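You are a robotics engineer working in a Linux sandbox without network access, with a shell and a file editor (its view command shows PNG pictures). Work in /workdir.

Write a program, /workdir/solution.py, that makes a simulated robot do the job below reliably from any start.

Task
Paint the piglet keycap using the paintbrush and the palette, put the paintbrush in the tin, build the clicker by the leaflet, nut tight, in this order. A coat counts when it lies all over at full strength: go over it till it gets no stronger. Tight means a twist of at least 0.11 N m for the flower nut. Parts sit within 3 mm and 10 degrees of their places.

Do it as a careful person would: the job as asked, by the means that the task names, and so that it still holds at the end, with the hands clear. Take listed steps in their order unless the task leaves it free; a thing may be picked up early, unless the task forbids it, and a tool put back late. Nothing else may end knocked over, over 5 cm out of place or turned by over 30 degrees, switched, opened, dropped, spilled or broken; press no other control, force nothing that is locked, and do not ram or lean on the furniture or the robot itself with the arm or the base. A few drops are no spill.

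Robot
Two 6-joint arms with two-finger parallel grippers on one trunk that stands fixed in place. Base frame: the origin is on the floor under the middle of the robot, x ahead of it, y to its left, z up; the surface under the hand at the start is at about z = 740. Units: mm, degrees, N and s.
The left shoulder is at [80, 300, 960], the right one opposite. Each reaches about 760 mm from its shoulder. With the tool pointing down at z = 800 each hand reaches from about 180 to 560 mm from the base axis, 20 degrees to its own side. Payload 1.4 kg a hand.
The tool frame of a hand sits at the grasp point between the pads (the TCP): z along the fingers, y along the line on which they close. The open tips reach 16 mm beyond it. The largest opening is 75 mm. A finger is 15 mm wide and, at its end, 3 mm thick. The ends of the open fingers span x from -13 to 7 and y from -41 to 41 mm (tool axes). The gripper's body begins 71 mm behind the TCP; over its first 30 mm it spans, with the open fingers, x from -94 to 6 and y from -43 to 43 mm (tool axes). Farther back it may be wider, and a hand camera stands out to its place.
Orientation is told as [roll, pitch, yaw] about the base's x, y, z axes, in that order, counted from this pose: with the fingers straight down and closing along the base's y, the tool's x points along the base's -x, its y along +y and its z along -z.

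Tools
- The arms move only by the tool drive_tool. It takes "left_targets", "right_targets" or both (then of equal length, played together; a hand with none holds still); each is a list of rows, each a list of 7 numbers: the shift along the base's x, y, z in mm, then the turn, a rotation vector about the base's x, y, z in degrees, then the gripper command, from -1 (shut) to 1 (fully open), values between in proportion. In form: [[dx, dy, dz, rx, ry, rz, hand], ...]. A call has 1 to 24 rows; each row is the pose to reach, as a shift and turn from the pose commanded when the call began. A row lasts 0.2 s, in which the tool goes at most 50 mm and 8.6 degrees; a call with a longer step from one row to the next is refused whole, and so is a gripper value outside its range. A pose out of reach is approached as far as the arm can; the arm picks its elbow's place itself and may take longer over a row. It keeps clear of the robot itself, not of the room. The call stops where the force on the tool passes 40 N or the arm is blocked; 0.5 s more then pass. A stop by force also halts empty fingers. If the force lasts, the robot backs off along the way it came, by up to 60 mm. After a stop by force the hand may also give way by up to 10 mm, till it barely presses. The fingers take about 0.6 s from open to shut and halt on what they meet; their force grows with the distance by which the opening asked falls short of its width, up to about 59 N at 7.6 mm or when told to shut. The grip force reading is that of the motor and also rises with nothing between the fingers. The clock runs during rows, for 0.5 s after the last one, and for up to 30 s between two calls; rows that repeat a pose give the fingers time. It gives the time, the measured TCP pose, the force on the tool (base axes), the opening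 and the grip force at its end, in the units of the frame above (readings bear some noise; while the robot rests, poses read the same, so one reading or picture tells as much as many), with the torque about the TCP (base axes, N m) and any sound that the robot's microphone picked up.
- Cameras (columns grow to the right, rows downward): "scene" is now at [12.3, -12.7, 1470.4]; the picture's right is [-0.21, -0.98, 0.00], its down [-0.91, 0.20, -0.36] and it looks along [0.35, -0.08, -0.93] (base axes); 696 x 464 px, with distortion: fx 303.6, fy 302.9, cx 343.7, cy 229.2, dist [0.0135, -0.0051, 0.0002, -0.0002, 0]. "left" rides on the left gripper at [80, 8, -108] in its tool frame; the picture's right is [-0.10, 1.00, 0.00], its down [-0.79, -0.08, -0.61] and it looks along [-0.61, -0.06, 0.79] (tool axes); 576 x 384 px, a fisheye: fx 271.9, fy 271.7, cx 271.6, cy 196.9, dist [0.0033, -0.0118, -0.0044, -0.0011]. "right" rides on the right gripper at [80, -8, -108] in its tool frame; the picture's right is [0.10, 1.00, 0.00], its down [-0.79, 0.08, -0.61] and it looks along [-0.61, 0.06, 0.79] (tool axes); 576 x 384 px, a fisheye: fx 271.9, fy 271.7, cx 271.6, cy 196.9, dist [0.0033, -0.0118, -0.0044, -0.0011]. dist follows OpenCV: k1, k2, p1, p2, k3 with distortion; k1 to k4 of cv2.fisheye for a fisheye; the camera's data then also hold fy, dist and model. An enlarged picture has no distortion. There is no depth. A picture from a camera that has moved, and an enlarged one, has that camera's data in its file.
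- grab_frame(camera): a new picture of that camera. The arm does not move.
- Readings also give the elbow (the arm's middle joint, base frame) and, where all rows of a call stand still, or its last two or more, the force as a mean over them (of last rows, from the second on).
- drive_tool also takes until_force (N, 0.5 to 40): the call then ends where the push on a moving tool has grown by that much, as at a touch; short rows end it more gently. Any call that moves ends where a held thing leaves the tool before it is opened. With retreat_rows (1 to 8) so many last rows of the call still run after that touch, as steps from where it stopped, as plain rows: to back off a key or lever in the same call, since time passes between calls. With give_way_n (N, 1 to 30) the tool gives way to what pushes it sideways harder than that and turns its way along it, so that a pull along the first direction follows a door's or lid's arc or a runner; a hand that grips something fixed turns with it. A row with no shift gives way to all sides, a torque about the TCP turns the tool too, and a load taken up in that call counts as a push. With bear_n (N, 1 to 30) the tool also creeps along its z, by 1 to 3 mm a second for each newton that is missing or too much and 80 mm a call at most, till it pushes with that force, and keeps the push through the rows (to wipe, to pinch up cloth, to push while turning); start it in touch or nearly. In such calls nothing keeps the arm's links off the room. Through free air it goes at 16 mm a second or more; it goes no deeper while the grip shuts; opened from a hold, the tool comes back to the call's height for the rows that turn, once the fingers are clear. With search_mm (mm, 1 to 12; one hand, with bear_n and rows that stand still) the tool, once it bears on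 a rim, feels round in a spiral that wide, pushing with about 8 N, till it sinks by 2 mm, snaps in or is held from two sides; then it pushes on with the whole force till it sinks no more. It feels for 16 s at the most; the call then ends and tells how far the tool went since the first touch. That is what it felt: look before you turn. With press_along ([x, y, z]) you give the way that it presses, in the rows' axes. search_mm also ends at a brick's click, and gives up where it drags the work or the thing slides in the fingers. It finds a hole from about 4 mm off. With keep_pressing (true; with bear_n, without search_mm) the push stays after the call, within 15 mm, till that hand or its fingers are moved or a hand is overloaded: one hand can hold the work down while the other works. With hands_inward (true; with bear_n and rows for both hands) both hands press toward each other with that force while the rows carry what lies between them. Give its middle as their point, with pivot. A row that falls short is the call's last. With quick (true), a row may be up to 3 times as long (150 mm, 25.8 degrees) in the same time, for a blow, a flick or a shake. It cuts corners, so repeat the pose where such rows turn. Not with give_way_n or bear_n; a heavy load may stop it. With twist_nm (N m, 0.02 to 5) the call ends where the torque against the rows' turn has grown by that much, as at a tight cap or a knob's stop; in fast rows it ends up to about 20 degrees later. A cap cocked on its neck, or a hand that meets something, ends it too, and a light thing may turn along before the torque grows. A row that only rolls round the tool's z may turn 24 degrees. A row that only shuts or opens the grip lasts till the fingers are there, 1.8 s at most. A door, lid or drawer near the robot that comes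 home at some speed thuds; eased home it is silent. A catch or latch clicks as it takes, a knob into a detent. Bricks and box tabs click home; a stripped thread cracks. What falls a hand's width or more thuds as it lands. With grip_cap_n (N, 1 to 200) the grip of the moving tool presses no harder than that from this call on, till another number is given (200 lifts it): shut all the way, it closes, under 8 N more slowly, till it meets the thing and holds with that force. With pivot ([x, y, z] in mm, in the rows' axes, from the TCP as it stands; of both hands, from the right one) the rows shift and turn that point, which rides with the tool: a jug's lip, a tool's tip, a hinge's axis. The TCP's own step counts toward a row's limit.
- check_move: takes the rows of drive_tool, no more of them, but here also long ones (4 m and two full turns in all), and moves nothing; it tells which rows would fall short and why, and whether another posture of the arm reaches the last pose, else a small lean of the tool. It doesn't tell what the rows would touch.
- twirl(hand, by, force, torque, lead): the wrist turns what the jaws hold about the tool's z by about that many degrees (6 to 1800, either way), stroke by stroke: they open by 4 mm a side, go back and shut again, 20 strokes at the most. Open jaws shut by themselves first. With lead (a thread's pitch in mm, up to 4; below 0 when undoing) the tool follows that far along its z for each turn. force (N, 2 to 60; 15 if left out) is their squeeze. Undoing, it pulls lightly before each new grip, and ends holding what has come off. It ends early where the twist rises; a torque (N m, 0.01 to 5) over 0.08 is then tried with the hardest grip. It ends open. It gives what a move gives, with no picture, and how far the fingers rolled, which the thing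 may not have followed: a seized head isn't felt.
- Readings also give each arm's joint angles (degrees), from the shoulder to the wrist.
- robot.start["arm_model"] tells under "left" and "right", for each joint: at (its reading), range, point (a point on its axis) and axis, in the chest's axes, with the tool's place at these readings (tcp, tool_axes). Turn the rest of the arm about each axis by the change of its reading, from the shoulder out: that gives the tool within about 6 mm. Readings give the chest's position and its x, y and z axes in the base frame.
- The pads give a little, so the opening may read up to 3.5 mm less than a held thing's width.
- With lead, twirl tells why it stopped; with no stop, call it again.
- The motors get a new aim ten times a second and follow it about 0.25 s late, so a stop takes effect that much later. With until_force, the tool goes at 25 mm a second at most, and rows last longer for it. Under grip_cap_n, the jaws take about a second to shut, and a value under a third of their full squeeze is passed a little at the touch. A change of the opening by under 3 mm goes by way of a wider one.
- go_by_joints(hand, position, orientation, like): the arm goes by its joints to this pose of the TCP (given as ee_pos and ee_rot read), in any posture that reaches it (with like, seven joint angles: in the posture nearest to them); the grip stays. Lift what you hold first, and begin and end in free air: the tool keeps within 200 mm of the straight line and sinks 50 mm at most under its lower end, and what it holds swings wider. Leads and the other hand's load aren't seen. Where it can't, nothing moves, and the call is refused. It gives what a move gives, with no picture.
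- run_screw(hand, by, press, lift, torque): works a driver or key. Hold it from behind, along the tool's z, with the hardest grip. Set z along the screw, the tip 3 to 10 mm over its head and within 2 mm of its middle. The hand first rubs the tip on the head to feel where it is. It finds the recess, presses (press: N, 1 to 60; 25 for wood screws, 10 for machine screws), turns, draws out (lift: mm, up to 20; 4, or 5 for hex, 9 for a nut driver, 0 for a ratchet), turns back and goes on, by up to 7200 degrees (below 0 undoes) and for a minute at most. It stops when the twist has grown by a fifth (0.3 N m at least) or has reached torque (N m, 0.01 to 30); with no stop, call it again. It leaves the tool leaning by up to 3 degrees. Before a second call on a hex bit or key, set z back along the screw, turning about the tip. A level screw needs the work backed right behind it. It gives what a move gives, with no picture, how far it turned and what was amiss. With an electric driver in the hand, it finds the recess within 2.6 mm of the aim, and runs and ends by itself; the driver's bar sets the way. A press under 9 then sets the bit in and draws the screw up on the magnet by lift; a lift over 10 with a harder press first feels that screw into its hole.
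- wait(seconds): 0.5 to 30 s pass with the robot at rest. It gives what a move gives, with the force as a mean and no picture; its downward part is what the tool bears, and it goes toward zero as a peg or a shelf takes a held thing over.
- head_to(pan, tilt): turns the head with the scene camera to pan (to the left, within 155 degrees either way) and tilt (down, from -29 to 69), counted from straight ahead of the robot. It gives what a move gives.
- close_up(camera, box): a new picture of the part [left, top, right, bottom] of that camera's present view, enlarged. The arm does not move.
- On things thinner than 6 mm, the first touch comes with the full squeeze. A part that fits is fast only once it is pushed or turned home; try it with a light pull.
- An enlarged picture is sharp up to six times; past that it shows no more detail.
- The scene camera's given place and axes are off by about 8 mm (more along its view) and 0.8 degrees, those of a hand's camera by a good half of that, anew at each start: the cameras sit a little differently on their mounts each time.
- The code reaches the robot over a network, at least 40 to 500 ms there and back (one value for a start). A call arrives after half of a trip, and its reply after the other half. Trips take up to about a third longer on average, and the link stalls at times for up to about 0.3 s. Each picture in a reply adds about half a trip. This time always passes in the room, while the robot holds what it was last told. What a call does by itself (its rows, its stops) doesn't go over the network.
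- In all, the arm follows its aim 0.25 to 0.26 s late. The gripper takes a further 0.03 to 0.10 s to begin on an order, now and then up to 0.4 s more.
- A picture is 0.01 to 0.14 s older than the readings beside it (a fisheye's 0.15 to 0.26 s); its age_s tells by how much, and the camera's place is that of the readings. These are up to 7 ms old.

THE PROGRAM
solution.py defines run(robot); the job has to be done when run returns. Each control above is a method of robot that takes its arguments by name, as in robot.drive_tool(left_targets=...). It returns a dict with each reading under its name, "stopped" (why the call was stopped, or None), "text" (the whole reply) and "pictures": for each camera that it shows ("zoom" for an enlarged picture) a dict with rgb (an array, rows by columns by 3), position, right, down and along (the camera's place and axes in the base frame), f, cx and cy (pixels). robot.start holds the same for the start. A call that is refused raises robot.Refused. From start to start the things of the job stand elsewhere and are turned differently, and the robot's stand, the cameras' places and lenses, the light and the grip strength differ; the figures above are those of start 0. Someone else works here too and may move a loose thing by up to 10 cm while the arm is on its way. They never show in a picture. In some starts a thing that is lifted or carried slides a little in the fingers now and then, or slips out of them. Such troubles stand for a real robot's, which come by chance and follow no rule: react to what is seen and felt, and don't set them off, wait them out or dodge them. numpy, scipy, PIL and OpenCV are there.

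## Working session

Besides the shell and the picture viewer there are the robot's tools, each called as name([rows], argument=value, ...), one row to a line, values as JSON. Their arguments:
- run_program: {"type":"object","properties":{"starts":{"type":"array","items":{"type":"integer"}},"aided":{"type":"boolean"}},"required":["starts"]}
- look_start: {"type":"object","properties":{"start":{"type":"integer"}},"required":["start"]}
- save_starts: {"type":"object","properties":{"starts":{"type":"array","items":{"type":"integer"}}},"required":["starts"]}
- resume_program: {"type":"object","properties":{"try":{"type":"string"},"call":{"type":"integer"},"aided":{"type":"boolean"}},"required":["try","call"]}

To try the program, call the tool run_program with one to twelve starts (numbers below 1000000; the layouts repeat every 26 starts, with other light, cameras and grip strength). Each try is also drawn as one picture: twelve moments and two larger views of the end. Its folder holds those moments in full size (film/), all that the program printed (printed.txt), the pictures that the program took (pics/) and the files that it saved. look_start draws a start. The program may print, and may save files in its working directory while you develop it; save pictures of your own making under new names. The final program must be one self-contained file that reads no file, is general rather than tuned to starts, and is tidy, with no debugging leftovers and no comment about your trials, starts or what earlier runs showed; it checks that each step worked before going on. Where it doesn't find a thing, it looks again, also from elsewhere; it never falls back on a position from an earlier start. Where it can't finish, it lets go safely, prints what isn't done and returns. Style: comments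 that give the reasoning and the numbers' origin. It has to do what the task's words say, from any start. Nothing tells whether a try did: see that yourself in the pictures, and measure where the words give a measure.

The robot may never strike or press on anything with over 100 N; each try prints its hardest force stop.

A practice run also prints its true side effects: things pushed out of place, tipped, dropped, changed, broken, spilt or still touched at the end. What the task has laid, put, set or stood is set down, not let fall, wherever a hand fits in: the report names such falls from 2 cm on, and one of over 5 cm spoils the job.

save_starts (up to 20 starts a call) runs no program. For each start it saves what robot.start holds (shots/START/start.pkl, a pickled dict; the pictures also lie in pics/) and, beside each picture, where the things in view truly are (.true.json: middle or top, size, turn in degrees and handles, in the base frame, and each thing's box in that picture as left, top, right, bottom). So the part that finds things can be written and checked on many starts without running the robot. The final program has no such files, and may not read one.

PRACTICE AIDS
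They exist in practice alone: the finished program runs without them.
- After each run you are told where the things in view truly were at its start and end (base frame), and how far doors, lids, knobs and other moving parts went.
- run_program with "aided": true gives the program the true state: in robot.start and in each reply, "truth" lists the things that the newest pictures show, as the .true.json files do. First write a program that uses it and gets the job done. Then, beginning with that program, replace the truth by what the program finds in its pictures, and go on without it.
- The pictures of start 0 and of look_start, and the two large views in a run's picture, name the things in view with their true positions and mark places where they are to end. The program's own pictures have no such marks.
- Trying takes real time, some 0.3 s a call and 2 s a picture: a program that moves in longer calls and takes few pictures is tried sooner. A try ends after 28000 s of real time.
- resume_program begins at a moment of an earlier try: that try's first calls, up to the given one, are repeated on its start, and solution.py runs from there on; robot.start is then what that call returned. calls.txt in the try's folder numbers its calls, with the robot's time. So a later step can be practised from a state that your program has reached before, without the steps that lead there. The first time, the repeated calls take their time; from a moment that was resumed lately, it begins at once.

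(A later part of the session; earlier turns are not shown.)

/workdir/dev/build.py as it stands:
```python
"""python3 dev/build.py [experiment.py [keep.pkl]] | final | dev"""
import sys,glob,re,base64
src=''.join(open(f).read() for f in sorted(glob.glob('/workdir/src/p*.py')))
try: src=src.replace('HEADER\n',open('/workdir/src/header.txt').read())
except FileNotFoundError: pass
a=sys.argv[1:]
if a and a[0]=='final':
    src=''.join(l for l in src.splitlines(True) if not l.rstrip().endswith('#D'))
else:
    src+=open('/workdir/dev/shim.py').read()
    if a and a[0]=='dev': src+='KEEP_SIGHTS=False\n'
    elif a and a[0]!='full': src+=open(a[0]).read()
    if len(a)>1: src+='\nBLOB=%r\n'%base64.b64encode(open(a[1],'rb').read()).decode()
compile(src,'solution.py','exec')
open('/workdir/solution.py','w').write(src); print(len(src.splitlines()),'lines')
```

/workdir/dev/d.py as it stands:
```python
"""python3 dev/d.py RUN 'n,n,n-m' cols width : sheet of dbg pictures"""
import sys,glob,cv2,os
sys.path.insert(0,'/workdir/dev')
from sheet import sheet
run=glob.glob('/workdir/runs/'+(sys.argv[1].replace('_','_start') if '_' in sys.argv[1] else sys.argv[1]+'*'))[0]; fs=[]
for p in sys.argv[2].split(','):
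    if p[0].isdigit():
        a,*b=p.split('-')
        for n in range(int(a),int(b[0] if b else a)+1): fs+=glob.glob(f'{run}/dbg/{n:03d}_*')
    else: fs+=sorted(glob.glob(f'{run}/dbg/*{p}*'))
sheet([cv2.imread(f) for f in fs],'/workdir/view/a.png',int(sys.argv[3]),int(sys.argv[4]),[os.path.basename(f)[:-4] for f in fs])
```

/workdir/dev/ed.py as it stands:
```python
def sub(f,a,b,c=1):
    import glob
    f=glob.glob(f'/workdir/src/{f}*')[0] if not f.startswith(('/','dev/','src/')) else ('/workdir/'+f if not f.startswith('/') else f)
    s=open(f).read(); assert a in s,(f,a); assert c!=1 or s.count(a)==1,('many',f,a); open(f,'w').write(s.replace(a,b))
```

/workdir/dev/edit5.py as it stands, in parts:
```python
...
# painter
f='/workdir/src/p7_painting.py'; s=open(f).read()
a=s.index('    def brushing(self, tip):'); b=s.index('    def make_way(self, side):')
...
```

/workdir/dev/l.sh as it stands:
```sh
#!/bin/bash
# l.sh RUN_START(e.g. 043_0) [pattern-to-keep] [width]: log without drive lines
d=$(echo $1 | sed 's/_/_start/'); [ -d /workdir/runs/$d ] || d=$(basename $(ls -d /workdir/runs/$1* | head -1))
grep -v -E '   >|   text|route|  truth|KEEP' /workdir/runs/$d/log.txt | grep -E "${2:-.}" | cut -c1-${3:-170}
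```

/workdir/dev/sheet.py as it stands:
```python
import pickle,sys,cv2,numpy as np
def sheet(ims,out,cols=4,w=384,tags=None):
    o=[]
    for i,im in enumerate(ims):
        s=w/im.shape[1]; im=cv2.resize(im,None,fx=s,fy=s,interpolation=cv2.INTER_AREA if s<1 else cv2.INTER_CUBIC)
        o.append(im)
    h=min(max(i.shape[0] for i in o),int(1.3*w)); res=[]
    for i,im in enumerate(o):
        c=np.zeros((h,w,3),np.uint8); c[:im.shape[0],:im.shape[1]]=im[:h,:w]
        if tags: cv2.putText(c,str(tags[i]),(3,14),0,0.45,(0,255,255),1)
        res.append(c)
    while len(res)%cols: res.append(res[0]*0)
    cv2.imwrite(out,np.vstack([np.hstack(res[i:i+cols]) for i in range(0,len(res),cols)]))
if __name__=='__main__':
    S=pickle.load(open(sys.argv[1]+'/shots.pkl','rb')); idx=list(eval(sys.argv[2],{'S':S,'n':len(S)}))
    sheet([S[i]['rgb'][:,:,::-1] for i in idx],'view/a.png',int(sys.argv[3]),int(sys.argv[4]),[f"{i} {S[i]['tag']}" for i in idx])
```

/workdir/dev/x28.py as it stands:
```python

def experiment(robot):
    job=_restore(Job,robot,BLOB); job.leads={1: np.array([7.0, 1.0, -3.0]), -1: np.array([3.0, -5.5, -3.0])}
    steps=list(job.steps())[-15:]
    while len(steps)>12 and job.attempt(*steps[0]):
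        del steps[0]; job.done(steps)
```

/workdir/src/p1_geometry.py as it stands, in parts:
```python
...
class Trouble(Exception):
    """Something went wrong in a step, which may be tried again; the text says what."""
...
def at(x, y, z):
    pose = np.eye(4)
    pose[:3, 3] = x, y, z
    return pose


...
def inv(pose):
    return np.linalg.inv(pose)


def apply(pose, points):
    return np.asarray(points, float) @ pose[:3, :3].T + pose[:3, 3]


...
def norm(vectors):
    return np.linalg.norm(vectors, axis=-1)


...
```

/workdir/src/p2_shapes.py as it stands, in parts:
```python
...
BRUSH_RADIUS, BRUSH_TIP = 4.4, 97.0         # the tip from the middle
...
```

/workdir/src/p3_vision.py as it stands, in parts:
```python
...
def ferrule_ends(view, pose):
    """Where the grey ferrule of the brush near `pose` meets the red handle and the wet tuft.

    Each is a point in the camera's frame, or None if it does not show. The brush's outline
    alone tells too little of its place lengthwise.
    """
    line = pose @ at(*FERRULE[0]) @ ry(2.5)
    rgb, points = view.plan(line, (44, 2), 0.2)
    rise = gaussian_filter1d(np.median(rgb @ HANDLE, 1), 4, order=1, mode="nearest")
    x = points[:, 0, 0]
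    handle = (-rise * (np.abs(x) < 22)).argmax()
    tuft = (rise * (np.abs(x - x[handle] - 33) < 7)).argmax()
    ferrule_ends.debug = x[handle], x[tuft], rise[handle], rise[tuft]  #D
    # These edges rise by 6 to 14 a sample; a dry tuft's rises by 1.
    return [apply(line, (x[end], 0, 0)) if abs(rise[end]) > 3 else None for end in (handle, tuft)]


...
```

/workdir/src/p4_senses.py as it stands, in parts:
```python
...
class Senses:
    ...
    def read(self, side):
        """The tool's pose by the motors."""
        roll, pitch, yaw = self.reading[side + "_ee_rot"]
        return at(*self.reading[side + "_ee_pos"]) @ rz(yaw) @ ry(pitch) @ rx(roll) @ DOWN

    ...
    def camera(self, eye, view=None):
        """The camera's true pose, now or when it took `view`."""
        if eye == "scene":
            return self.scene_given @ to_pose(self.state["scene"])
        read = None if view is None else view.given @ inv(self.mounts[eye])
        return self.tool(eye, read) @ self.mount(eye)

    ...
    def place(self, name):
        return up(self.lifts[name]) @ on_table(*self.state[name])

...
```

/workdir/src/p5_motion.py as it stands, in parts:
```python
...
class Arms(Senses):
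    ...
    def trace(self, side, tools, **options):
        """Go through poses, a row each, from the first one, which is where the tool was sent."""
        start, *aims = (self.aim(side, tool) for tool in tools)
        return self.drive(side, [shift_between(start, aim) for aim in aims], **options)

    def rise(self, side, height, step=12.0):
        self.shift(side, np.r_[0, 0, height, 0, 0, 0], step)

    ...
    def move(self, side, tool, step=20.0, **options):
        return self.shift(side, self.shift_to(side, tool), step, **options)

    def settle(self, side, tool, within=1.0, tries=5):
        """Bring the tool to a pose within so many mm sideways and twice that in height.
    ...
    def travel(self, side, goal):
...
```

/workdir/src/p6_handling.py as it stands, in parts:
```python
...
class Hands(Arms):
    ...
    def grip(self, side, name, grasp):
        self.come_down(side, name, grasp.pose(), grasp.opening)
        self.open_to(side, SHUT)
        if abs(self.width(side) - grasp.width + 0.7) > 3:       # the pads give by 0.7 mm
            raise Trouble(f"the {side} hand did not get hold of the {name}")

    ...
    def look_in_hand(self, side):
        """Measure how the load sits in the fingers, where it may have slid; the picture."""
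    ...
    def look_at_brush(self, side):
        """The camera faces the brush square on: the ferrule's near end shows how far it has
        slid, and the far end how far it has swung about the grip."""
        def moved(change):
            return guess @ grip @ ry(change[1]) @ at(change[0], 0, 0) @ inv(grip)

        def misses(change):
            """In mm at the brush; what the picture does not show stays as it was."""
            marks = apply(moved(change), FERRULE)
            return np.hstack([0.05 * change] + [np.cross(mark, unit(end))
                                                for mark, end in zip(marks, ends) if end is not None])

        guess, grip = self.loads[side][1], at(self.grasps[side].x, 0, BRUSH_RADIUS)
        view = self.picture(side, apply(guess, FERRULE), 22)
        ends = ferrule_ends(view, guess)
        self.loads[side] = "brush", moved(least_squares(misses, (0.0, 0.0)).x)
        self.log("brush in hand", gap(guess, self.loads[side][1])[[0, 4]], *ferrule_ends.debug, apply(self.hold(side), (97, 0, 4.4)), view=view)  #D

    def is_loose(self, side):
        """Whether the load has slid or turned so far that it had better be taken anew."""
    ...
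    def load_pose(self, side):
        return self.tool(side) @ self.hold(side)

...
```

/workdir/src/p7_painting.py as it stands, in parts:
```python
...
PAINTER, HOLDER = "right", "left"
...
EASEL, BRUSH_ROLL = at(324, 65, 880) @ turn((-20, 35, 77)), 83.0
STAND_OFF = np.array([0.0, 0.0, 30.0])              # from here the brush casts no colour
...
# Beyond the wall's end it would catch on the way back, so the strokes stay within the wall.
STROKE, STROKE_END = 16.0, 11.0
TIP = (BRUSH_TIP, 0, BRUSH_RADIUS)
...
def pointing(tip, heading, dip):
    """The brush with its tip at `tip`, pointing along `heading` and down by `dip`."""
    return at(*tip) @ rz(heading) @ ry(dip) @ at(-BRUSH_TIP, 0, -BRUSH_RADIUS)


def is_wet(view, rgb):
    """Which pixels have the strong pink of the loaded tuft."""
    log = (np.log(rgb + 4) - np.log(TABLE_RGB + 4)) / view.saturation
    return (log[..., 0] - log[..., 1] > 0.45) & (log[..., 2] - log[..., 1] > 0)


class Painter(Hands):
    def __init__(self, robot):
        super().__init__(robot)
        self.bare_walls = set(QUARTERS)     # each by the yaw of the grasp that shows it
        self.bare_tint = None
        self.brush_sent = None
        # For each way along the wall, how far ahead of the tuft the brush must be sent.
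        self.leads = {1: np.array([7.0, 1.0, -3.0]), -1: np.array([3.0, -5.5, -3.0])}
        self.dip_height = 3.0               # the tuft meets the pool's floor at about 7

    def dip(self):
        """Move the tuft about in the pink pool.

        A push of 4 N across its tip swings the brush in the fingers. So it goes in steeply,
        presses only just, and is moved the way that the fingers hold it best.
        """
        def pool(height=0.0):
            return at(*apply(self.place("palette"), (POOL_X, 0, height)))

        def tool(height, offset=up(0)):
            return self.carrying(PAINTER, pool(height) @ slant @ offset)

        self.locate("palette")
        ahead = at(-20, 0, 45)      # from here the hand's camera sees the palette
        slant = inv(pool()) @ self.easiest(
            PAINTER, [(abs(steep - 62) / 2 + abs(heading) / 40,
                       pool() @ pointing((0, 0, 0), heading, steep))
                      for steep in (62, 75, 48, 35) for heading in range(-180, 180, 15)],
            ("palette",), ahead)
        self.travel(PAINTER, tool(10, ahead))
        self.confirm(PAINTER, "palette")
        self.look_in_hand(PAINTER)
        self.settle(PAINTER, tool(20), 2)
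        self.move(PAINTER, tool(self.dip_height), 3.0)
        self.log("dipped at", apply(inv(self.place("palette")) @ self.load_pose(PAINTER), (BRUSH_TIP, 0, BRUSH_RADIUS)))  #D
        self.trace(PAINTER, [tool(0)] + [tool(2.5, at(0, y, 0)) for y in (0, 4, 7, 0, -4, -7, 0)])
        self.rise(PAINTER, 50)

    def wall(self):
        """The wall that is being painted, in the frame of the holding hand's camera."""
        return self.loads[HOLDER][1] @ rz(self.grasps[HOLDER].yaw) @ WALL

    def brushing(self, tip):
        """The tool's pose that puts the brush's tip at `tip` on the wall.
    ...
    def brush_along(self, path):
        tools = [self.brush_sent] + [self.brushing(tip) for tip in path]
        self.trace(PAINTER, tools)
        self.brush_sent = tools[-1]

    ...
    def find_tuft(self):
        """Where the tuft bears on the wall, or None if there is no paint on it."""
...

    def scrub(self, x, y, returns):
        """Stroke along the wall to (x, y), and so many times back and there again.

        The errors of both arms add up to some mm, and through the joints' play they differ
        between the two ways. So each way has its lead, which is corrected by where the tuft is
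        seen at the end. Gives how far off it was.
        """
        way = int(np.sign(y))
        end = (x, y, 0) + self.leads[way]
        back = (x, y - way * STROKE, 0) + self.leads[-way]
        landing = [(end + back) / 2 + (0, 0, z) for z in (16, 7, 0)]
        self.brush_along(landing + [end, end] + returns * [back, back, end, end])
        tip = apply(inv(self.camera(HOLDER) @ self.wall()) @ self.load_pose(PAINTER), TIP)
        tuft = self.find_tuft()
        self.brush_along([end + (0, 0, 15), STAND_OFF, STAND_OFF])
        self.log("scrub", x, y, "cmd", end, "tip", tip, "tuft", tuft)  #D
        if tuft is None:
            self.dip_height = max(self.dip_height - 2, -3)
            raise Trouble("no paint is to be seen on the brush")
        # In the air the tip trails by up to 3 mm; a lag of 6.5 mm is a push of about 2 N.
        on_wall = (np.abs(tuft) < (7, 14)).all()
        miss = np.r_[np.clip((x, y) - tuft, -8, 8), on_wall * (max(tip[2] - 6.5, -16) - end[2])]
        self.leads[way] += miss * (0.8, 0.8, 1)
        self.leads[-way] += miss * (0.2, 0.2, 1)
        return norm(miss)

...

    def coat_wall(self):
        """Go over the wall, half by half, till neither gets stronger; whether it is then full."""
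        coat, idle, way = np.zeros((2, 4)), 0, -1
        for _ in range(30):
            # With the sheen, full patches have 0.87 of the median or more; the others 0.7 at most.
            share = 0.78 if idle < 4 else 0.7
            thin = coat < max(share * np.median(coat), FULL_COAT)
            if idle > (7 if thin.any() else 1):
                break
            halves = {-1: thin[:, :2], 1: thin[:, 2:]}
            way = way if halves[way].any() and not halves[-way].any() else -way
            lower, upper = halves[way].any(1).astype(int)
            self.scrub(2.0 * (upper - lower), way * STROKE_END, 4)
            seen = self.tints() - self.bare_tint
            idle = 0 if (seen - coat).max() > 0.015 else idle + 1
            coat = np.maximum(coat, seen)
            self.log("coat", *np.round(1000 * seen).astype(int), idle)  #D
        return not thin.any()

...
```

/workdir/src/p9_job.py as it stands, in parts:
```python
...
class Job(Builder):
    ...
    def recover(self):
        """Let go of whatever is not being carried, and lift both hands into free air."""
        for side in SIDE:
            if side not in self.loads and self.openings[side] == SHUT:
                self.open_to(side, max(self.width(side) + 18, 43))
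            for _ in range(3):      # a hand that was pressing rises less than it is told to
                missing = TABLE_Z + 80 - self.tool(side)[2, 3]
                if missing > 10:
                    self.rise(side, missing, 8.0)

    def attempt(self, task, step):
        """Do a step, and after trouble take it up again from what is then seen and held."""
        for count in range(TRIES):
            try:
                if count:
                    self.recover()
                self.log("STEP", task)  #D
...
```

```bash
cd /workdir; dev/l.sh 048_5 'scrub|coat|tuft|TROUBLE|dipped|brush in' 200 | head -50; python3 dev/d.py 048_5 'tuft' 6 240
```

```text
[24 107] brush in hand [0.99 0.03] 1.00 27.80 -11.71 0.90 [67.71 -0.   42.41] #6
[28 115] brush in hand [0. 0.] 0.00 29.20 -11.31 0.62 [67.68  0.01 42.46] #8
[31 123] dipped at [-30.91  -0.15   5.72] 
[38 139] brush in hand [0.2  0.01] 0.20 27.60 -16.09 2.03 [67.85  0.01 42.56] #10
[42 143] tuft 0 #12
[43 145] scrub 0 6 cmd [ 7.  7. -3.] tip [4.77 2.21 3.46] tuft None 
[43 145] TROUBLE paint the piglet's first wall no paint is to be seen on the brush 
[48 156] brush in hand [-0.  0.] 0.00 30.00 -11.94 0.69 [67.83  0.02 42.59] #14
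[52 165] dipped at [-30.36   0.19   5.49] 
[59 180] brush in hand [ 0.23 -1.88] 0.00 30.80 -15.92 9.91 [69.02  0.02 40.44] #16
[62 185] tuft 1507 #17
[63 186] scrub 0 6 cmd [ 7.  7. -3.] tip [ 3.23 -0.22  2.98] tuft [-0.25  0.5 ] 
[65 188] tuft 1538 #18
[66 190] scrub 0 -6 cmd [  3.05 -10.4   -3.52] tip [ 3.01 -6.15  3.45] tuft [-0.5 -2.5] 
[68 192] tuft 1462 #19
[69 193] scrub 0 6 cmd [ 7.3  10.7  -3.05] tip [5.48 2.26 2.51] tuft [1.25 3.25] 
[71 195] tuft 1555 #20
[72 197] scrub 0 -6 cmd [  3.2  -12.65  -3.99] tip [ 2.63 -8.47  3.19] tuft [-1.  -4.5] 
[74 198] tuft 1444 #21
[75 200] scrub 0 6 cmd [ 6.5  12.6  -3.31] tip [6.12 0.4  2.62] tuft [2.   1.75] 
[77 202] tuft 1548 #22
[78 204] scrub 0 -6 cmd [  3.6  -13.    -3.88] tip [ 2.91 -8.86  3.2 ] tuft [-0.75 -4.5 ] 
[80 205] tuft 1479 #23
[81 207] scrub 0 6 cmd [ 5.05 15.7  -3.3 ] tip [3.67 4.6  2.64] tuft [-0.5  6.5] 
[83 212] tuft 0 #24
[84 213] scrub 0.00 11.00 cmd [ 5.45 20.3  -3.86] tip [-1.29 21.92 -4.2 ] tuft None 
[84 213] TROUBLE paint the piglet's first wall no paint is to be seen on the brush 
[89 224] brush in hand [ 0.45 -3.99] -0.20 31.40 -11.72 6.38 [71.25  0.03 35.71] #26
[91 230] dipped at [-31.42   1.11   6.21] 
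[98 245] brush in hand [ 0.18 -1.  ] 0.00 30.40 -14.45 9.97 [71.82  0.03 34.53] #28
[101 249] tuft 1597 #29
[102 251] scrub 0 6 cmd [ 5.45 15.3  -3.86] tip [2.92 7.16 3.26] tuft [-0.75  7.75] 
[104 253] tuft 1676 #30
[105 254] scrub 0 -6 cmd [  4.45 -14.65  -3.24] tip [  2.3  -10.6    3.65] tuft [-1.5  -7.75] 
[107 259] tuft 0 #31
[108 261] scrub 0.00 11.00 cmd [ 6.35 19.25 -2.85] tip [ 5.77 18.78 -2.32] tuft None 
[108 261] TROUBLE paint the piglet's first wall no paint is to be seen on the brush 
[113 272] brush in hand [ 0.56 -4.36] -0.40 31.20 -11.52 6.72 [73.82  0.04 29.2 ] #33
[116 280] dipped at [-31.27   0.17   5.57] 
[123 295] brush in hand [ 0.21 -1.69] -0.20 30.40 -14.21 8.87 [74.51  0.04 27.09] #35
[126 299] tuft 1882 #36
[127 300] scrub 0 6 cmd [ 6.35 14.25 -2.85] tip [3.97 7.21 3.44] tuft [0.   8.25] 
[129 302] tuft 2020 #37
[130 304] scrub 0 -6 cmd [  5.65 -13.7   -3.06] tip [  4.61 -10.13   3.32] tuft [ 1.25 -6.75] 
[132 309] tuft 0 #38
[133 310] scrub 0.00 11.00 cmd [ 6.1  17.6  -3.18] tip [ 4.87 19.57  0.  ] tuft None 
[133 310] TROUBLE paint the piglet's first wall no paint is to be seen on the brush 
[138 321] brush in hand [ 0.83 -5.93] -1.00 31.00 -12.09 6.91 [76.39  0.05 19.54] #40
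[141 328] dipped at [-33.29   1.6    4.78] 
[148 343] brush in hand [ 0.72 -5.46] -1.40 30.40 -14.07 8.93 [77.39  0.05 12.46] #42
```

```bash
cd /workdir; for r in runs/043_* runs/04[01]*; do echo $r $(grep -E "brush in hand|dipped" $r/log.txt | sed -E 's/.*dipped.* ([-0-9.]+)\].*/D(\1)/; s/.*\] [-0-9.]+ [-0-9.]+ [-0-9.]+ ([-0-9.]+) \[.*/\1/' | head -24| tr '\n' ' '); done; python3 dev/d.py 048_5 '10,12,14,16,17,18,23,24' 4 300
```

```text
runs/043_start0
runs/043_start10 0.68 0.68 D(8.08) 7.83 6.78 D(7.69) 8.40 6.88 D(7.66) 8.21 6.91 D(7.62) 8.27 6.81 6.84
runs/043_start15 0.75 0.73 D(6.59) 7.82 7.57 D(6.77) 7.79 7.35 [221 469] dipped at [-29.36 -2.64 7.5 ] 7.82 7.59 D(7.13) 7.83 6.83 7.97
runs/043_start21 0.80 1.16 D(5.71) 7.74 7.43 [134 259] dipped at [-29.38 -0.32 6.4 ] 7.92 8.82 [177 346] dipped at [-30.08 -1.23 6. ] 7.64 7.48 D(6.11) 7.70 7.50 D(6.05) 7.78 7.28 D(5.69) 7.75 7.76 9.59
runs/043_start3 0.74 1.02 D(5.96) 7.18 7.05 D(6.26) 8.16 6.95 D(5.82) 7.78 7.60 D(5.23) 8.95 7.20 D(4.37) 8.42 7.17 D(4.01) 7.66 6.78 D(4.56) 7.32 8.24
runs/043_start5 1.81 0.81 D(5.52) 8.54 6.56 D(5.69) 8.08 6.79 [164 353] dipped at [-29.7 1.18 4.4 ] 8.42 7.82
runs/040_start25 0.76 0.84 D(6.62) 8.29 7.48 D(7.17) 7.88 7.57 D(6.72) 8.42 7.52 D(6.57) 7.89 7.09 8.04
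runs/041_start25
```

View /workdir/view/a.png

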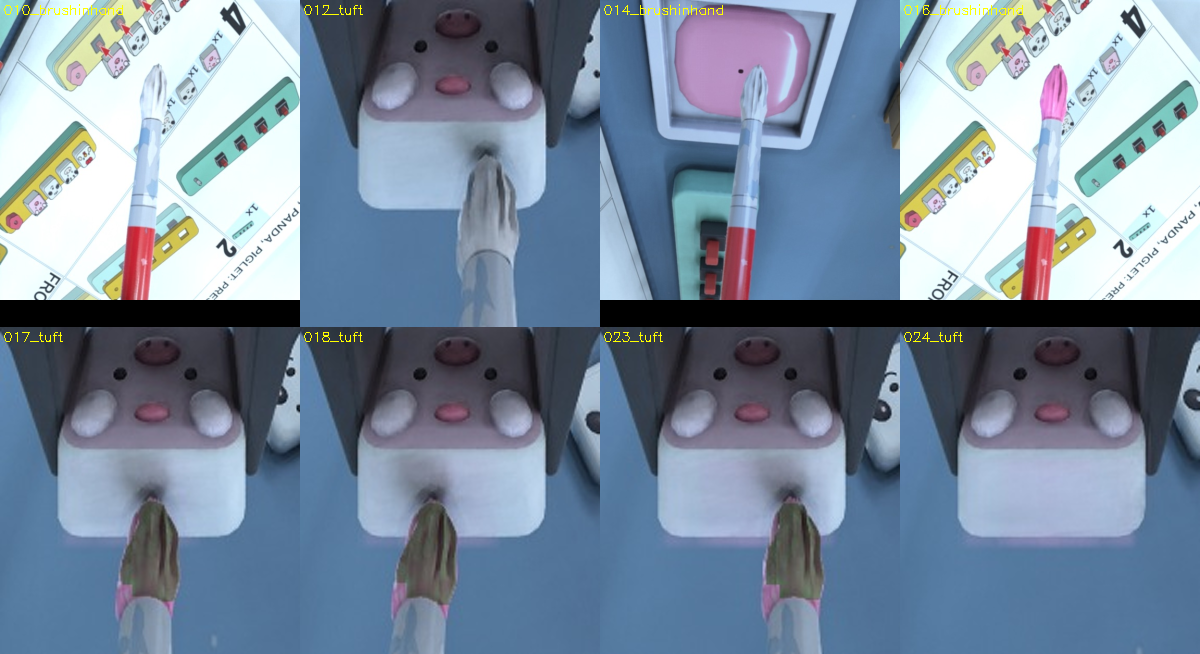

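```bash
cd /workdir/dev; cat > edit6.py <<'EOF'
from ed import sub
f='/workdir/src/p7_painting.py'; s=open(f).read()
a=s.index('    def scrub(self'); b=s.index('    def coat_wall(self):')
s=s[:a]+'''    def scrub(self, x, y):
        """Stroke to and fro along the wall, each stroke ending outward at (x, y).

        The errors of both arms add up to some mm, and through the joints' play they differ
        between the two ways. So each way has its lead, which is corrected by where the tuft is
        seen at the end. Gives how far off it was.
        """
        way = int(np.sign(y))
        end = (x, y, 0) + self.leads[way]
        middle, back = (end - (0, way * STROKE * share, 0) for share in (0.5, 1))
        self.brush_along([middle + (0, 0, z) for z in (16, 7, 0)] + [end, end]
                         + 3 * [middle, back, back, middle, end, end])
        tip = apply(inv(self.camera(HOLDER) @ self.wall()) @ self.load_pose(PAINTER), TIP)
        tuft = self.find_tuft()
        self.brush_along([end + (0, 0, 15), STAND_OFF, STAND_OFF])
        self.log("scrub", x, y, "cmd", end, "tip", tip, "tuft", tuft)  #D
        if tuft is None:
            self.leads = first_leads()
            raise Trouble("the tuft is not to be seen on the wall")
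        # In the air the tip trails by up to 3 mm; a lag of 6.5 mm is a push of about 2 N.
        on_wall = (np.abs(tuft) < (7, 14)).all()
        miss = np.r_[np.clip((x, y) - tuft, -8, 8), on_wall * (max(tip[2] - 6.5, -16) - end[2])]
        self.leads[way] += miss * (0.7, 0.7, 1)
        self.leads[-way] += miss * (0.2, 0.2, 1)
        return norm(miss)

    def take_aim(self):
        """Scrub the wall's middle till the strokes end where they should, either way."""
        misses = []
        for way in 3 * (1, -1):
            misses.append(self.scrub(0, 5 * way))
            if len(misses) > 1 and max(misses[-2:]) < 4:
                break

'''+s[b:]
open(f,'w').write(s)
sub('p7','''self.scrub(2.0 * (upper - lower), way * STROKE_END, 4)''','''self.scrub(2.0 * (upper - lower), way * STROKE_END)''')
sub('p7','''STROKE, STROKE_END = 16.0, 11.0''','''STROKE, STROKE_END = 14.0, 10.5''')
sub('p7','''        # For each way along the wall, how far ahead of the tuft the brush must be sent.
        self.leads = {1: np.array([7.0, 1.0, -3.0]), -1: np.array([3.0, -5.5, -3.0])}
''','''        self.leads = first_leads()
''')
sub('p7','''def is_wet(view, rgb):
''','''def first_leads():
    """For each way along the wall, how far ahead of the tuft the soft arm must send the tip."""
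    return {1: np.array([6.0, 2.0, -3.0]), -1: np.array([3.0, -3.5, -3.0])}


def is_wet(view, rgb):
''')
sub('p7','''        self.settle(PAINTER, tool(20), 2)
        self.move(PAINTER, tool(self.dip_height), 3.0)
        self.log("dipped at", apply(inv(self.place("palette")) @ self.load_pose(PAINTER), (BRUSH_TIP, 0, BRUSH_RADIUS)))  #D
        self.trace(PAINTER, [tool(0)] + [tool(2.5, at(0, y, 0)) for y in (0, 4, 7, 0, -4, -7, 0)])
        self.rise(PAINTER, 50)
''','''        for _ in range(3):
            self.settle(PAINTER, tool(20), 2)
            self.move(PAINTER, tool(self.dip_height), 3.0)
            self.log("dipped at", apply(inv(self.place("palette")) @ self.load_pose(PAINTER), TIP))  #D
            self.trace(PAINTER, [tool(0)] + [tool(2, at(0, y, 0)) for y in (0, 4, 7, 0, -4, -7, 0)])
            self.rise(PAINTER, 50)
            if self.look_at_brush(PAINTER):
                return
            self.dip_height = max(self.dip_height - 1.5, -3)
        raise Trouble("the brush takes no paint")
''')
sub('p6','''        slid, and the far end how far it has swung about the grip."""
''','''        slid, and the far end how far it has swung about the grip. Whether the tuft is wet."""
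''')
sub('p6','''(97, 0, 4.4)), view=view)  #D
''','''(97, 0, 4.4)), view=view)  #D
        return ends[1] is not None
''')
sub('p3','''    # These edges rise by 6 to 14 a sample; a dry tuft's rises by 1.
    return [apply(line, (x[end], 0, 0)) if abs(rise[end]) > 3 else None for end in (handle, tuft)]''','''    # These edges rise by 6 to 14 a sample; a dry tuft's rises by 2 at most.
    return [apply(line, (x[end], 0, 0)) if abs(rise[end]) > 3.5 else None for end in (handle, tuft)]''')
EOF
PYTHONPATH=. python3 edit6.py; cd ..; sed -i 's/job.leads=.*/job.leads=first_leads()/' dev/x28.py; python3 dev/build.py dev/x28.py runs/043_start5/keep_15.pkl
```

```text
2295 lines
```

resume_program(try="043_start5", call=51, aided=true)

```text
start 5: the program ran to its end; ended at 653 s after 300 calls; force stops 0; side effects: ck piglet is still touched; ck brush is still touched; picture: runs/049_start5/film.png
truly, at the start (base frame, mm): paintbrush middle [372.0, -278.0, 762.0], turned 0.0 degrees; piglet keycap middle [279.0, -13.0, 747.0], turned 9.0 degrees; palette middle [459.0, -279.0, 745.0], turned -91.0 degrees; tin top [281.0, -339.0, 744.0], turned -91.0 degrees; clicker base middle [469.0, -83.0, 759.0], turned 89.0 degrees; clicker cover middle [524.0, 248.0, 744.0], turned -110.0 degrees; flower nut middle [327.0, 358.0, 747.0], turned 71.0 degrees; hen keycap middle [303.0, 181.0, 747.0], turned -12.0 degrees; cow keycap middle [423.0, 168.0, 747.0], turned -74.0 degrees; panda keycap middle [298.0, 127.0, 747.0], turned 141.0 degrees; brush rest middle [372.0, -283.0, 752.0], turned -90.0 degrees; tin middle [281.0, -339.0, 749.0], turned -91.0 degrees; first switch stem middle [468.0, -161.0, 774.0], slid to -0.0 (shut 0.0, open 3.0);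 second switch stem middle [468.0, -123.0, 774.0], slid to -0.0 (shut 0.0, open 3.0); third switch stem middle [469.0, -85.0, 774.0], slid to -0.0 (shut 0.0, open 3.0); fourth switch stem middle [470.0, -47.0, 774.0], slid to -0.0 (shut 0.0, open 3.0)
truly, at the end (base frame, mm): paintbrush middle [323.0, -89.0, 991.0], turned 71.0 degrees; piglet keycap middle [343.0, 65.0, 884.0], turned -13.0 degrees; palette middle [459.0, -279.0, 745.0], turned -91.0 degrees; tin top [281.0, -339.0, 744.0], turned -91.0 degrees; clicker base middle [469.0, -83.0, 759.0], turned 89.0 degrees; clicker cover middle [524.0, 248.0, 744.0], turned -110.0 degrees; flower nut middle [327.0, 358.0, 747.0], turned 71.0 degrees; hen keycap middle [303.0, 181.0, 747.0], turned -12.0 degrees; cow keycap middle [423.0, 168.0, 747.0], turned -74.0 degrees; panda keycap middle [298.0, 127.0, 747.0], turned 141.0 degrees; fourth switch stem middle [470.0, -47.0, 774.0], slid to -0.0 (shut 0.0, open 3.0); third switch stem middle [469.0, -85.0, 774.0], slid to -0.0 (shut 0.0, open 3.0); second switch stem middle [468.0, -123.0, 774.0], slid to -0.0 (shut 0.0, open 3.0); first switch stem middle [468.0, -161.0, 774.0], slid to -0.0 (shut 0.0, open 3.0); brush rest middle [373.0, -283.0, 752.0], turned -90.0 degrees; leaflet middle [618.0, -106.0, 873.0], turned -89.0 degrees
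truly, parts that move: first switch stem slides from 0 (shut) to 3 (open) mm: -0 at the start, -0 to -0 on the way, -0 at the end; second switch stem slides from 0 (shut) to 3 (open) mm: -0 at the start, -0 to -0 on the way, -0 at the end; third switch stem slides from 0 (shut) to 3 (open) mm: -0 at the start, -0 to -0 on the way, -0 at the end; fourth switch stem slides from 0 (shut) to 3 (open) mm: -0 at the start, -0 to -0 on the way, -0 at the end
paint the piglet's first wall: the tuft is not to be seen on the wall
```

```bash
cd /workdir; dev/l.sh 049_5 'scrub|coat|TROUBLE|dipped|brush in|STEP|END' 130 | head -120
```

```text
[0 64] STEP paint the piglet's first wall 
[22 103] brush in hand [2.37 0.07] 2.40 29.40 -11.81 0.74 [66.57 -0.   43.34] #6
[26 111] brush in hand [0. 0.] 0.00 29.40 -11.39 0.58 [66.54  0.01 43.4 ] #8
[28 116] dipped at [-31.47   0.96   6.69] 
[31 120] brush in hand [ 0.05 -0.42] 0.00 30.20 -11.30 6.29 [66.8   0.01 42.93] #9
[36 132] brush in hand [-0.01  0.08] 0.00 30.00 -15.32 9.63 [66.75  0.01 43.02] #11
[41 142] scrub 0 5 cmd [ 6.  7. -3.] tip [4.46 3.37 3.36] tuft [0.75 5.5 ] 
[44 149] scrub 0 -5 cmd [ 2.85 -8.6  -3.14] tip [ 0.18 -7.05  3.49] tuft [-3.25 -2.75] 
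[47 156] scrub 0.00 10.50 cmd [ 6.12 11.7  -3.01] tip [5.11 4.18 3.07] tuft [1.25 6.25] 
[48 156] coat [-1 51 62 34] [ -1  45 141  62] 0 
[51 163] scrub 0.00 -10.50 cmd [  4.88 -14.82  -3.43] tip [  2.12 -12.13   3.17] tuft [-1.   -8.25] 
[52 163] coat [33 65 61 34] [ 43  55 138  63] 0 
[55 171] scrub 0.00 10.50 cmd [ 5.45 14.22 -3.33] tip [3.39 5.66 2.72] tuft [-0.5   7.75] 
[56 171] coat [ 34  66 143  60] [ 44  64 144 120] 0 
[59 178] scrub 0.00 -10.50 cmd [  5.67 -15.85  -3.78] tip [  4.65 -16.77   3.04] tuft [ 1.5  -9.25] 
[60 178] coat [ 58 149 143  58] [ 73  70 139 119] 0 
[63 185] scrub -2.00 10.50 cmd [ 3.5  15.9  -3.46] tip [ 2.52 18.35 -3.27] tuft None 
[63 185] TROUBLE paint the piglet's first wall the tuft is not to be seen on the wall 
[63 185] STEP paint the piglet's first wall 
[68 196] brush in hand [-0.36 -2.99] -0.80 30.40 -11.73 5.96 [67.9   0.03 39.28] #25
[71 203] dipped at [-30.1    0.02   6.42] 
[74 208] brush in hand [ 0.07 -0.45] 0.00 30.20 -11.77 6.68 [68.18  0.03 38.76] #26
[79 219] brush in hand [-0.01  0.09] 0.00 30.00 -14.50 9.62 [68.13  0.03 38.86] #28
[83 228] scrub 0 5 cmd [ 6.  7. -3.] tip [6.88 3.87 3.21] tuft [3.25 5.  ] 
[86 235] scrub 0 -5 cmd [ 2.35 -8.5  -3.29] tip [ 1.29 -7.11  3.56] tuft [-2.   -3.75] 
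[89 242] scrub 0.00 10.50 cmd [ 4.12 12.25 -2.94] tip [3.32 6.95 2.97] tuft [-0.75  8.25] 
[90 242] coat [ 61 149 143 134] [ 72 157 137 119] 0 
[93 250] scrub 0.00 -10.50 cmd [  3.9  -14.43  -3.53] tip [  3.52 -13.67   3.75] tuft [ -0.25 -10.5 ] 
[94 250] coat [137 147 143 132] [171 159 138 120] 0 
[97 257] scrub 0.00 10.50 cmd [ 4.7  13.82 -2.75] tip [5.35 8.83 2.96] tuft [ 1.25 10.25] 
[98 257] coat [136 148 143 133] [169 159 137 117] 1 
[101 264] scrub 0.00 -10.50 cmd [  3.83 -14.38  -3.54] tip [  4.18 -13.41   3.74] tuft [  0.5  -10.75] 
[102 264] coat [137 148 144 134] [172 159 137 120] 2 
[103 266] STEP paint the piglet's second wall 
[126 312] brush in hand [ 0.07 -0.45] 0.00 30.20 -11.80 6.63 [68.48  0.04 38.25] #45
[129 319] dipped at [-30.77   0.33   6.58] 
[132 323] brush in hand [-0.01  0.09] 0.00 30.00 -11.70 6.60 [68.43  0.04 38.35] #46
[137 335] brush in hand [0.98 0.11] 1.00 31.00 -14.34 9.41 [69.27  0.04 38.89] #48
[141 344] scrub 0 5 cmd [ 3.73  8.55 -2.76] tip [1.77 6.02 1.78] tuft [-4.   7.5] 
[144 351] scrub 0 -5 cmd [ 4.28 -9.2  -4.72] tip [ 2.13 -7.99  2.09] tuft [-3.25 -4.25] 
[147 358] scrub 0 5 cmd [ 7.18  6.65 -4.41] tip [5.33 0.65 1.44] tuft [-0.75  1.75] 
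[150 365] scrub 0.00 10.50 cmd [ 7.7  14.43 -5.06] tip [6.22 7.48 1.32] tuft [0.25 9.  ] 
[151 365] coat [ 36 147 145  48] [30 65 74 55] 0 
[154 372] scrub 0.00 -10.50 cmd [  6.65 -14.27  -5.18] tip [  5.16 -12.53   2.2 ] tuft [-0.5 -9.5] 
[155 372] coat [ 65 148 146  48] [87 81 74 57] 0 
[158 380] scrub 0.00 10.50 cmd [ 7.63 15.27 -4.3 ] tip [ 5.12 17.37 -4.72] tuft [ 5.25 19.5 ] 
[159 380] coat [ 65 149 146  48] [84 86 75 55] 1 
[162 387] scrub 0.00 -10.50 cmd [  5.95 -16.57  -4.3 ] tip [  5.36 -21.14  -1.  ] tuft [  4.5  -17.25] 
[163 387] coat [150 147 145  50] [84 79 72 56] 0 
[166 394] scrub 0.00 10.50 cmd [ 3.05 11.03 -4.3 ] tip [0.96 6.73 2.73] tuft [-4.75  8.25] 
[167 394] coat [148 148 144 139] [87 90 75 56] 0 
[170 402] scrub 2.00 -10.50 cmd [  5.75 -11.4   -3.77] tip [ 3.5  -9.76  3.4 ] tuft [-2.   -6.25] 
[171 402] coat [146 147 145 139] [198 186  72  56] 0 
[174 409] scrub 2.00 10.50 cmd [ 9.18 11.75 -3.1 ] tip [7.91 3.09 2.7 ] tuft [2.  4.5] 
[175 409] coat [149 150 146 140] [204 200 149  70] 0 
[178 416] scrub 2.00 10.50 cmd [ 9.18 15.95 -3.8 ] tip [ 5.71 18.76 -4.16] tuft [ 6.25 20.5 ] 
[179 416] coat [148 147 146 139] [197 192 148 122] 0 
[182 424] scrub 0.00 -10.50 cmd [  5.7  -14.77  -3.8 ] tip [  5.81 -20.38  -0.24] tuft [  4.  -16.5] 
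[183 424] coat [148 147 145 140] [199 184 144 124] 1 
[186 431] scrub 0.00 10.50 cmd [ 3.4  11.55 -3.8 ] tip [1.35 7.96 2.52] tuft [-4.75  9.5 ] 
[187 431] coat [148 148 145 139] [195 186 147 122] 2 
[188 433] STEP paint the piglet's third wall 
[211 479] brush in hand [1.38 0.12] 1.40 31.40 -11.55 5.76 [70.47  0.04 39.61] #78
[215 488] dipped at [-30.56  -1.2    6.98] 
[218 493] brush in hand [-0.01  0.08] 0.00 30.00 -11.85 6.70 [70.42  0.04 39.71] #79
[223 504] brush in hand [0.58 0.1 ] 0.60 30.60 -15.64 10.29 [70.91  0.04 40.07] #81
[227 513] scrub 0 5 cmd [ 6.73  6.75 -3.98] tip [5.78 1.81 0.77] tuft [0.25 4.  ] 
[230 520] scrub 0 -5 cmd [ 3.8  -4.67 -5.73] tip [ 3.33 -4.03  1.51] tuft [-1.75  0.25] 
[233 527] scrub 0 5 cmd [ 6.9   6.4  -4.99] tip [ 6.75 -1.13  0.89] tuft [0.5  0.75] 
[236 534] scrub 0 -5 cmd [ 4.93 -7.5  -5.61] tip [ 4.41 -5.23  1.72] tuft [-0.75 -1.25] 
[239 541] scrub 0 5 cmd [ 6.7   8.62 -4.78] tip [6.68 0.45 0.63] tuft [1. 2.] 
[242 548] scrub 0.00 10.50 cmd [ 6.   16.22 -5.87] tip [ 2.49 19.29 -6.92] tuft [ 4.75 20.88] 
[243 548] coat [ 37 149 151  35] [ 49 183 151  26] 0 
[246 556] scrub 0.00 -10.50 cmd [  4.3  -16.62  -5.87] tip [  6.93 -22.8   -4.88] tuft [  8.25 -17.25] 
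[247 556] coat [ 35 147 149  35] [ 47 172 141  25] 1 
[250 563] scrub 0.00 10.50 cmd [ 1.08 11.97 -5.87] tip [-3.71 11.8  -7.12] tuft [-0.75 15.5 ] 
[251 563] coat [ 36 149 149  35] [ 45 165 139  24] 2 
[254 570] scrub 0.00 -10.50 cmd [ -1.15 -12.9   -5.87] tip [ -3.26 -11.09  -3.99] tuft [-5.   -6.75] 
[255 570] coat [ 49 148 150  36] [ 46 172 142  26] 3 
[258 578] scrub 0.00 10.50 cmd [  2.6    7.72 -10.49] tip [ -3.88   6.54 -10.14] tuft [-5.5  8.5] 
[259 578] coat [ 49 148 148  47] [ 45 164 131  25] 4 
[262 585] scrub 0.00 -10.50 cmd [  3.45 -15.12 -16.  ] tip [  0.26 -10.91   0.86] tuft [-5.5 -6.5] 
[263 585] coat [ 50 149 151  47] [ 48 177 148  27] 5 
[266 592] scrub 0.00 10.50 cmd [ 7.55  8.32 -5.64] tip [ 6.63 -1.41  1.16] tuft [1.  0.5] 
[267 592] coat [ 49 149 150  47] [ 46 168 144  25] 6 
[270 600] scrub 0.00 -10.50 cmd [  7.1  -16.32  -5.34] tip [  5.65 -16.16   1.64] tuft [  0.   -12.25] 
[271 600] coat [ 64 149 150  47] [ 67 177 144  25] 0 
[274 607] scrub 0.00 10.50 cmd [ 6.85 14.27 -4.86] tip [5.29 6.73 0.79] tuft [-0.75  9.  ] 
[275 607] coat [ 65 149 150  60] [ 70 183 145  51] 0 
[278 614] scrub 0.00 -10.50 cmd [  7.25 -14.8   -5.71] tip [  8.1  -14.54   1.9 ] tuft [  2.5  -10.75] 
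[279 614] coat [144 150 151  60] [193 177 145  52] 0 
[282 622] scrub 0.00 10.50 cmd [ 6.88 15.38 -4.6 ] tip [ 5.28 16.8  -5.65] tuft [ 6.25 19.5 ] 
[283 622] coat [144 148 151  60] [194 183 146  52] 1 
[286 629] scrub 0.00 10.50 cmd [ 2.5   9.77 -4.6 ] tip [1.87 1.93 1.1 ] tuft [-4.25  4.  ] 
[287 629] coat [145 148 149 136] [186 174 143  52] 0 
[290 637] scrub 2.00 10.50 cmd [ 7.47 14.32 -5.4 ] tip [7.65 8.64 1.55] tuft [ 2.   10.75] 
[291 637] coat [145 149 149 137] [187 181 146 121] 0 
[294 644] scrub 0.00 -10.50 cmd [  5.1  -14.97  -4.95] tip [  2.55 -15.16   2.27] tuft [ -3.25 -11.  ] 
[295 644] coat [145 150 149 137] [197 180 146 125] 1 
[298 651] scrub 0.00 10.50 cmd [ 6.12 14.25 -4.23] tip [5.42 8.26 1.57] tuft [-0.5  10.75] 
[299 651] coat [143 148 148 136] [189 180 145 117] 2 
[300 653] END real 677.31
```

```bash
cd /workdir/dev; cat > edit7.py <<'EOF'
from ed import sub
sub('p7','''        if tuft is None:
            self.leads = first_leads()
            raise Trouble("the tuft is not to be seen on the wall")
        # In the air the tip trails by up to 3 mm; a lag of 6.5 mm is a push of about 2 N.
        on_wall = (np.abs(tuft) < (7, 14)).all()
        miss = np.r_[np.clip((x, y) - tuft, -8, 8), on_wall * (max(tip[2] - 6.5, -16) - end[2])]
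        self.leads[way] += miss * (0.7, 0.7, 1)
        self.leads[-way] += miss * (0.2, 0.2, 1)
        return norm(miss)
''','''        miss = np.r_[np.clip((x, y) - (tip[:2] if tuft is None else tuft), -8, 8), 0]
        if tuft is None or abs(tuft[1]) > 14:       # beyond the end, it seems higher than it is
            miss[0] = 0
        elif abs(tuft[0]) < 6:
            # In the air the tip trails by up to 3 mm; a lag of 6 mm is a push of 1 to 2 N.
            miss[2] = max(tip[2] - 6, -14) - end[2]
        # Friction holds the tuft back now more, now less, so that is made up for only slowly.
        self.leads[way] += miss * (0.7, 0.35 if way * miss[1] > 0 else 0.6, 0.8)
        self.leads[-way] += miss * (0.2, 0.1, 0.4)
        return norm(miss)
''')
sub('p7','STROKE, STROKE_END = 14.0, 10.5','STROKE, STROKE_END = 17.0, 9.0')
sub('p7','''        brush = self.camera(HOLDER) @ self.wall() @ pointing(tip, BRUSH_ROLL, 90)
''','''        brush = self.onlooker @ self.wall() @ pointing(tip, BRUSH_ROLL, 90)
''')
sub('p7','''        self.look_in_hand(HOLDER)
        self.travel(PAINTER, self.brushing(2 * STAND_OFF))
''','''        self.look_in_hand(HOLDER)
        self.onlooker = self.camera(HOLDER)
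        self.travel(PAINTER, self.brushing(2 * STAND_OFF))
''')
sub('p7','''        self.brush_sent = None
        self.leads = first_leads()
''','''        self.onlooker = None                # the holding hand's camera while nothing pushes it
        self.brush_sent = None              # the pose that the painting hand was last sent to
        # For each way along the wall, how far ahead of the tuft the soft arm must send the tip.
        self.leads = {1: np.array([6.0, 2.0, -3.0]), -1: np.array([3.0, -3.5, -3.0])}
''')
sub('p7','''def first_leads():
    """For each way along the wall, how far ahead of the tuft the soft arm must send the tip."""
    return {1: np.array([6.0, 2.0, -3.0]), -1: np.array([3.0, -3.5, -3.0])}


''','')
sub('p7','''            # With the sheen, full patches have 0.87 of the median or more; the others 0.7 at most.
            share = 0.78 if idle < 4 else 0.7
''','''            # With the sheen, full patches have 0.8 of the median or more; the others 0.7 at most.
            share = 0.75 if idle < 5 else 0.7
''')
sub('p7','9.6), 0.11','9.6), 0.1')
sub('p7','''way * STROKE_END)''','''way * (STROKE_END + min(idle // 2, 2)))''')
EOF
PYTHONPATH=. python3 edit7.py; cd ..; sed -i 's/job.leads=.*/job.leads={1: np.array([6.0, 2.0, -3.0]), -1: np.array([3.0, -3.5, -3.0])}/' dev/x28.py; sed -i 's/len(steps)>12/len(steps)>13/' dev/x28.py; python3 dev/build.py dev/x28.py runs/043_start5/keep_15.pkl
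```

```text
2294 lines
```

resume_program(try="043_start5", call=51, aided=true)

```text
start 5: the program ran to its end; ended at 399 s after 175 calls; force stops 0; side effects: ck piglet is still touched; ck brush is still touched; picture: runs/050_start5/film.png
truly, at the start (base frame, mm): paintbrush middle [372.0, -278.0, 762.0], turned 0.0 degrees; piglet keycap middle [279.0, -13.0, 747.0], turned 9.0 degrees; palette middle [459.0, -279.0, 745.0], turned -91.0 degrees; tin top [281.0, -339.0, 744.0], turned -91.0 degrees; clicker base middle [469.0, -83.0, 759.0], turned 89.0 degrees; clicker cover middle [524.0, 248.0, 744.0], turned -110.0 degrees; flower nut middle [327.0, 358.0, 747.0], turned 71.0 degrees; hen keycap middle [303.0, 181.0, 747.0], turned -12.0 degrees; cow keycap middle [423.0, 168.0, 747.0], turned -74.0 degrees; panda keycap middle [298.0, 127.0, 747.0], turned 141.0 degrees; brush rest middle [372.0, -283.0, 752.0], turned -90.0 degrees; tin middle [281.0, -339.0, 749.0], turned -91.0 degrees; first switch stem middle [468.0, -161.0, 774.0], slid to -0.0 (shut 0.0, open 3.0); second switch stem middle [468.0, -123.0, 774.0], slid to -0.0 (shut 0.0, open 3.0); third switch stem middle [469.0, -85.0, 774.0], slid to -0.0 (shut 0.0, open 3.0); fourth switch stem middle [470.0, -47.0, 774.0], slid to -0.0 (shut 0.0, open 3.0)
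truly, at the end (base frame, mm): paintbrush middle [305.0, -89.0, 996.0], turned 66.0 degrees; piglet keycap middle [342.0, 61.0, 885.0], turned -99.0 degrees; palette middle [459.0, -279.0, 745.0], turned -91.0 degrees; tin top [281.0, -339.0, 744.0], turned -91.0 degrees; clicker base middle [469.0, -83.0, 759.0], turned 89.0 degrees; clicker cover middle [524.0, 248.0, 744.0], turned -110.0 degrees; flower nut middle [327.0, 358.0, 747.0], turned 71.0 degrees; hen keycap middle [303.0, 181.0, 747.0], turned -12.0 degrees; cow keycap middle [423.0, 168.0, 747.0], turned -74.0 degrees; panda keycap middle [298.0, 127.0, 747.0], turned 141.0 degrees; fourth switch stem middle [470.0, -47.0, 774.0], slid to -0.0 (shut 0.0, open 3.0); third switch stem middle [469.0, -85.0, 774.0], slid to -0.0 (shut 0.0, open 3.0); second switch stem middle [468.0, -123.0, 774.0], slid to -0.0 (shut 0.0, open 3.0); first switch stem middle [468.0, -161.0, 774.0], slid to -0.0 (shut 0.0, open 3.0); brush rest middle [372.0, -283.0, 752.0], turned -90.0 degrees; leaflet middle [618.0, -106.0, 873.0], turned -89.0 degrees
truly, parts that move: first switch stem slides from 0 (shut) to 3 (open) mm: -0 at the start, -0 to -0 on the way, -0 at the end; second switch stem slides from 0 (shut) to 3 (open) mm: -0 at the start, -0 to -0 on the way, -0 at the end; third switch stem slides from 0 (shut) to 3 (open) mm: -0 at the start, -0 to -0 on the way, -0 at the end; fourth switch stem slides from 0 (shut) to 3 (open) mm: -0 at the start, -0 to -0 on the way, -0 at the end
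```

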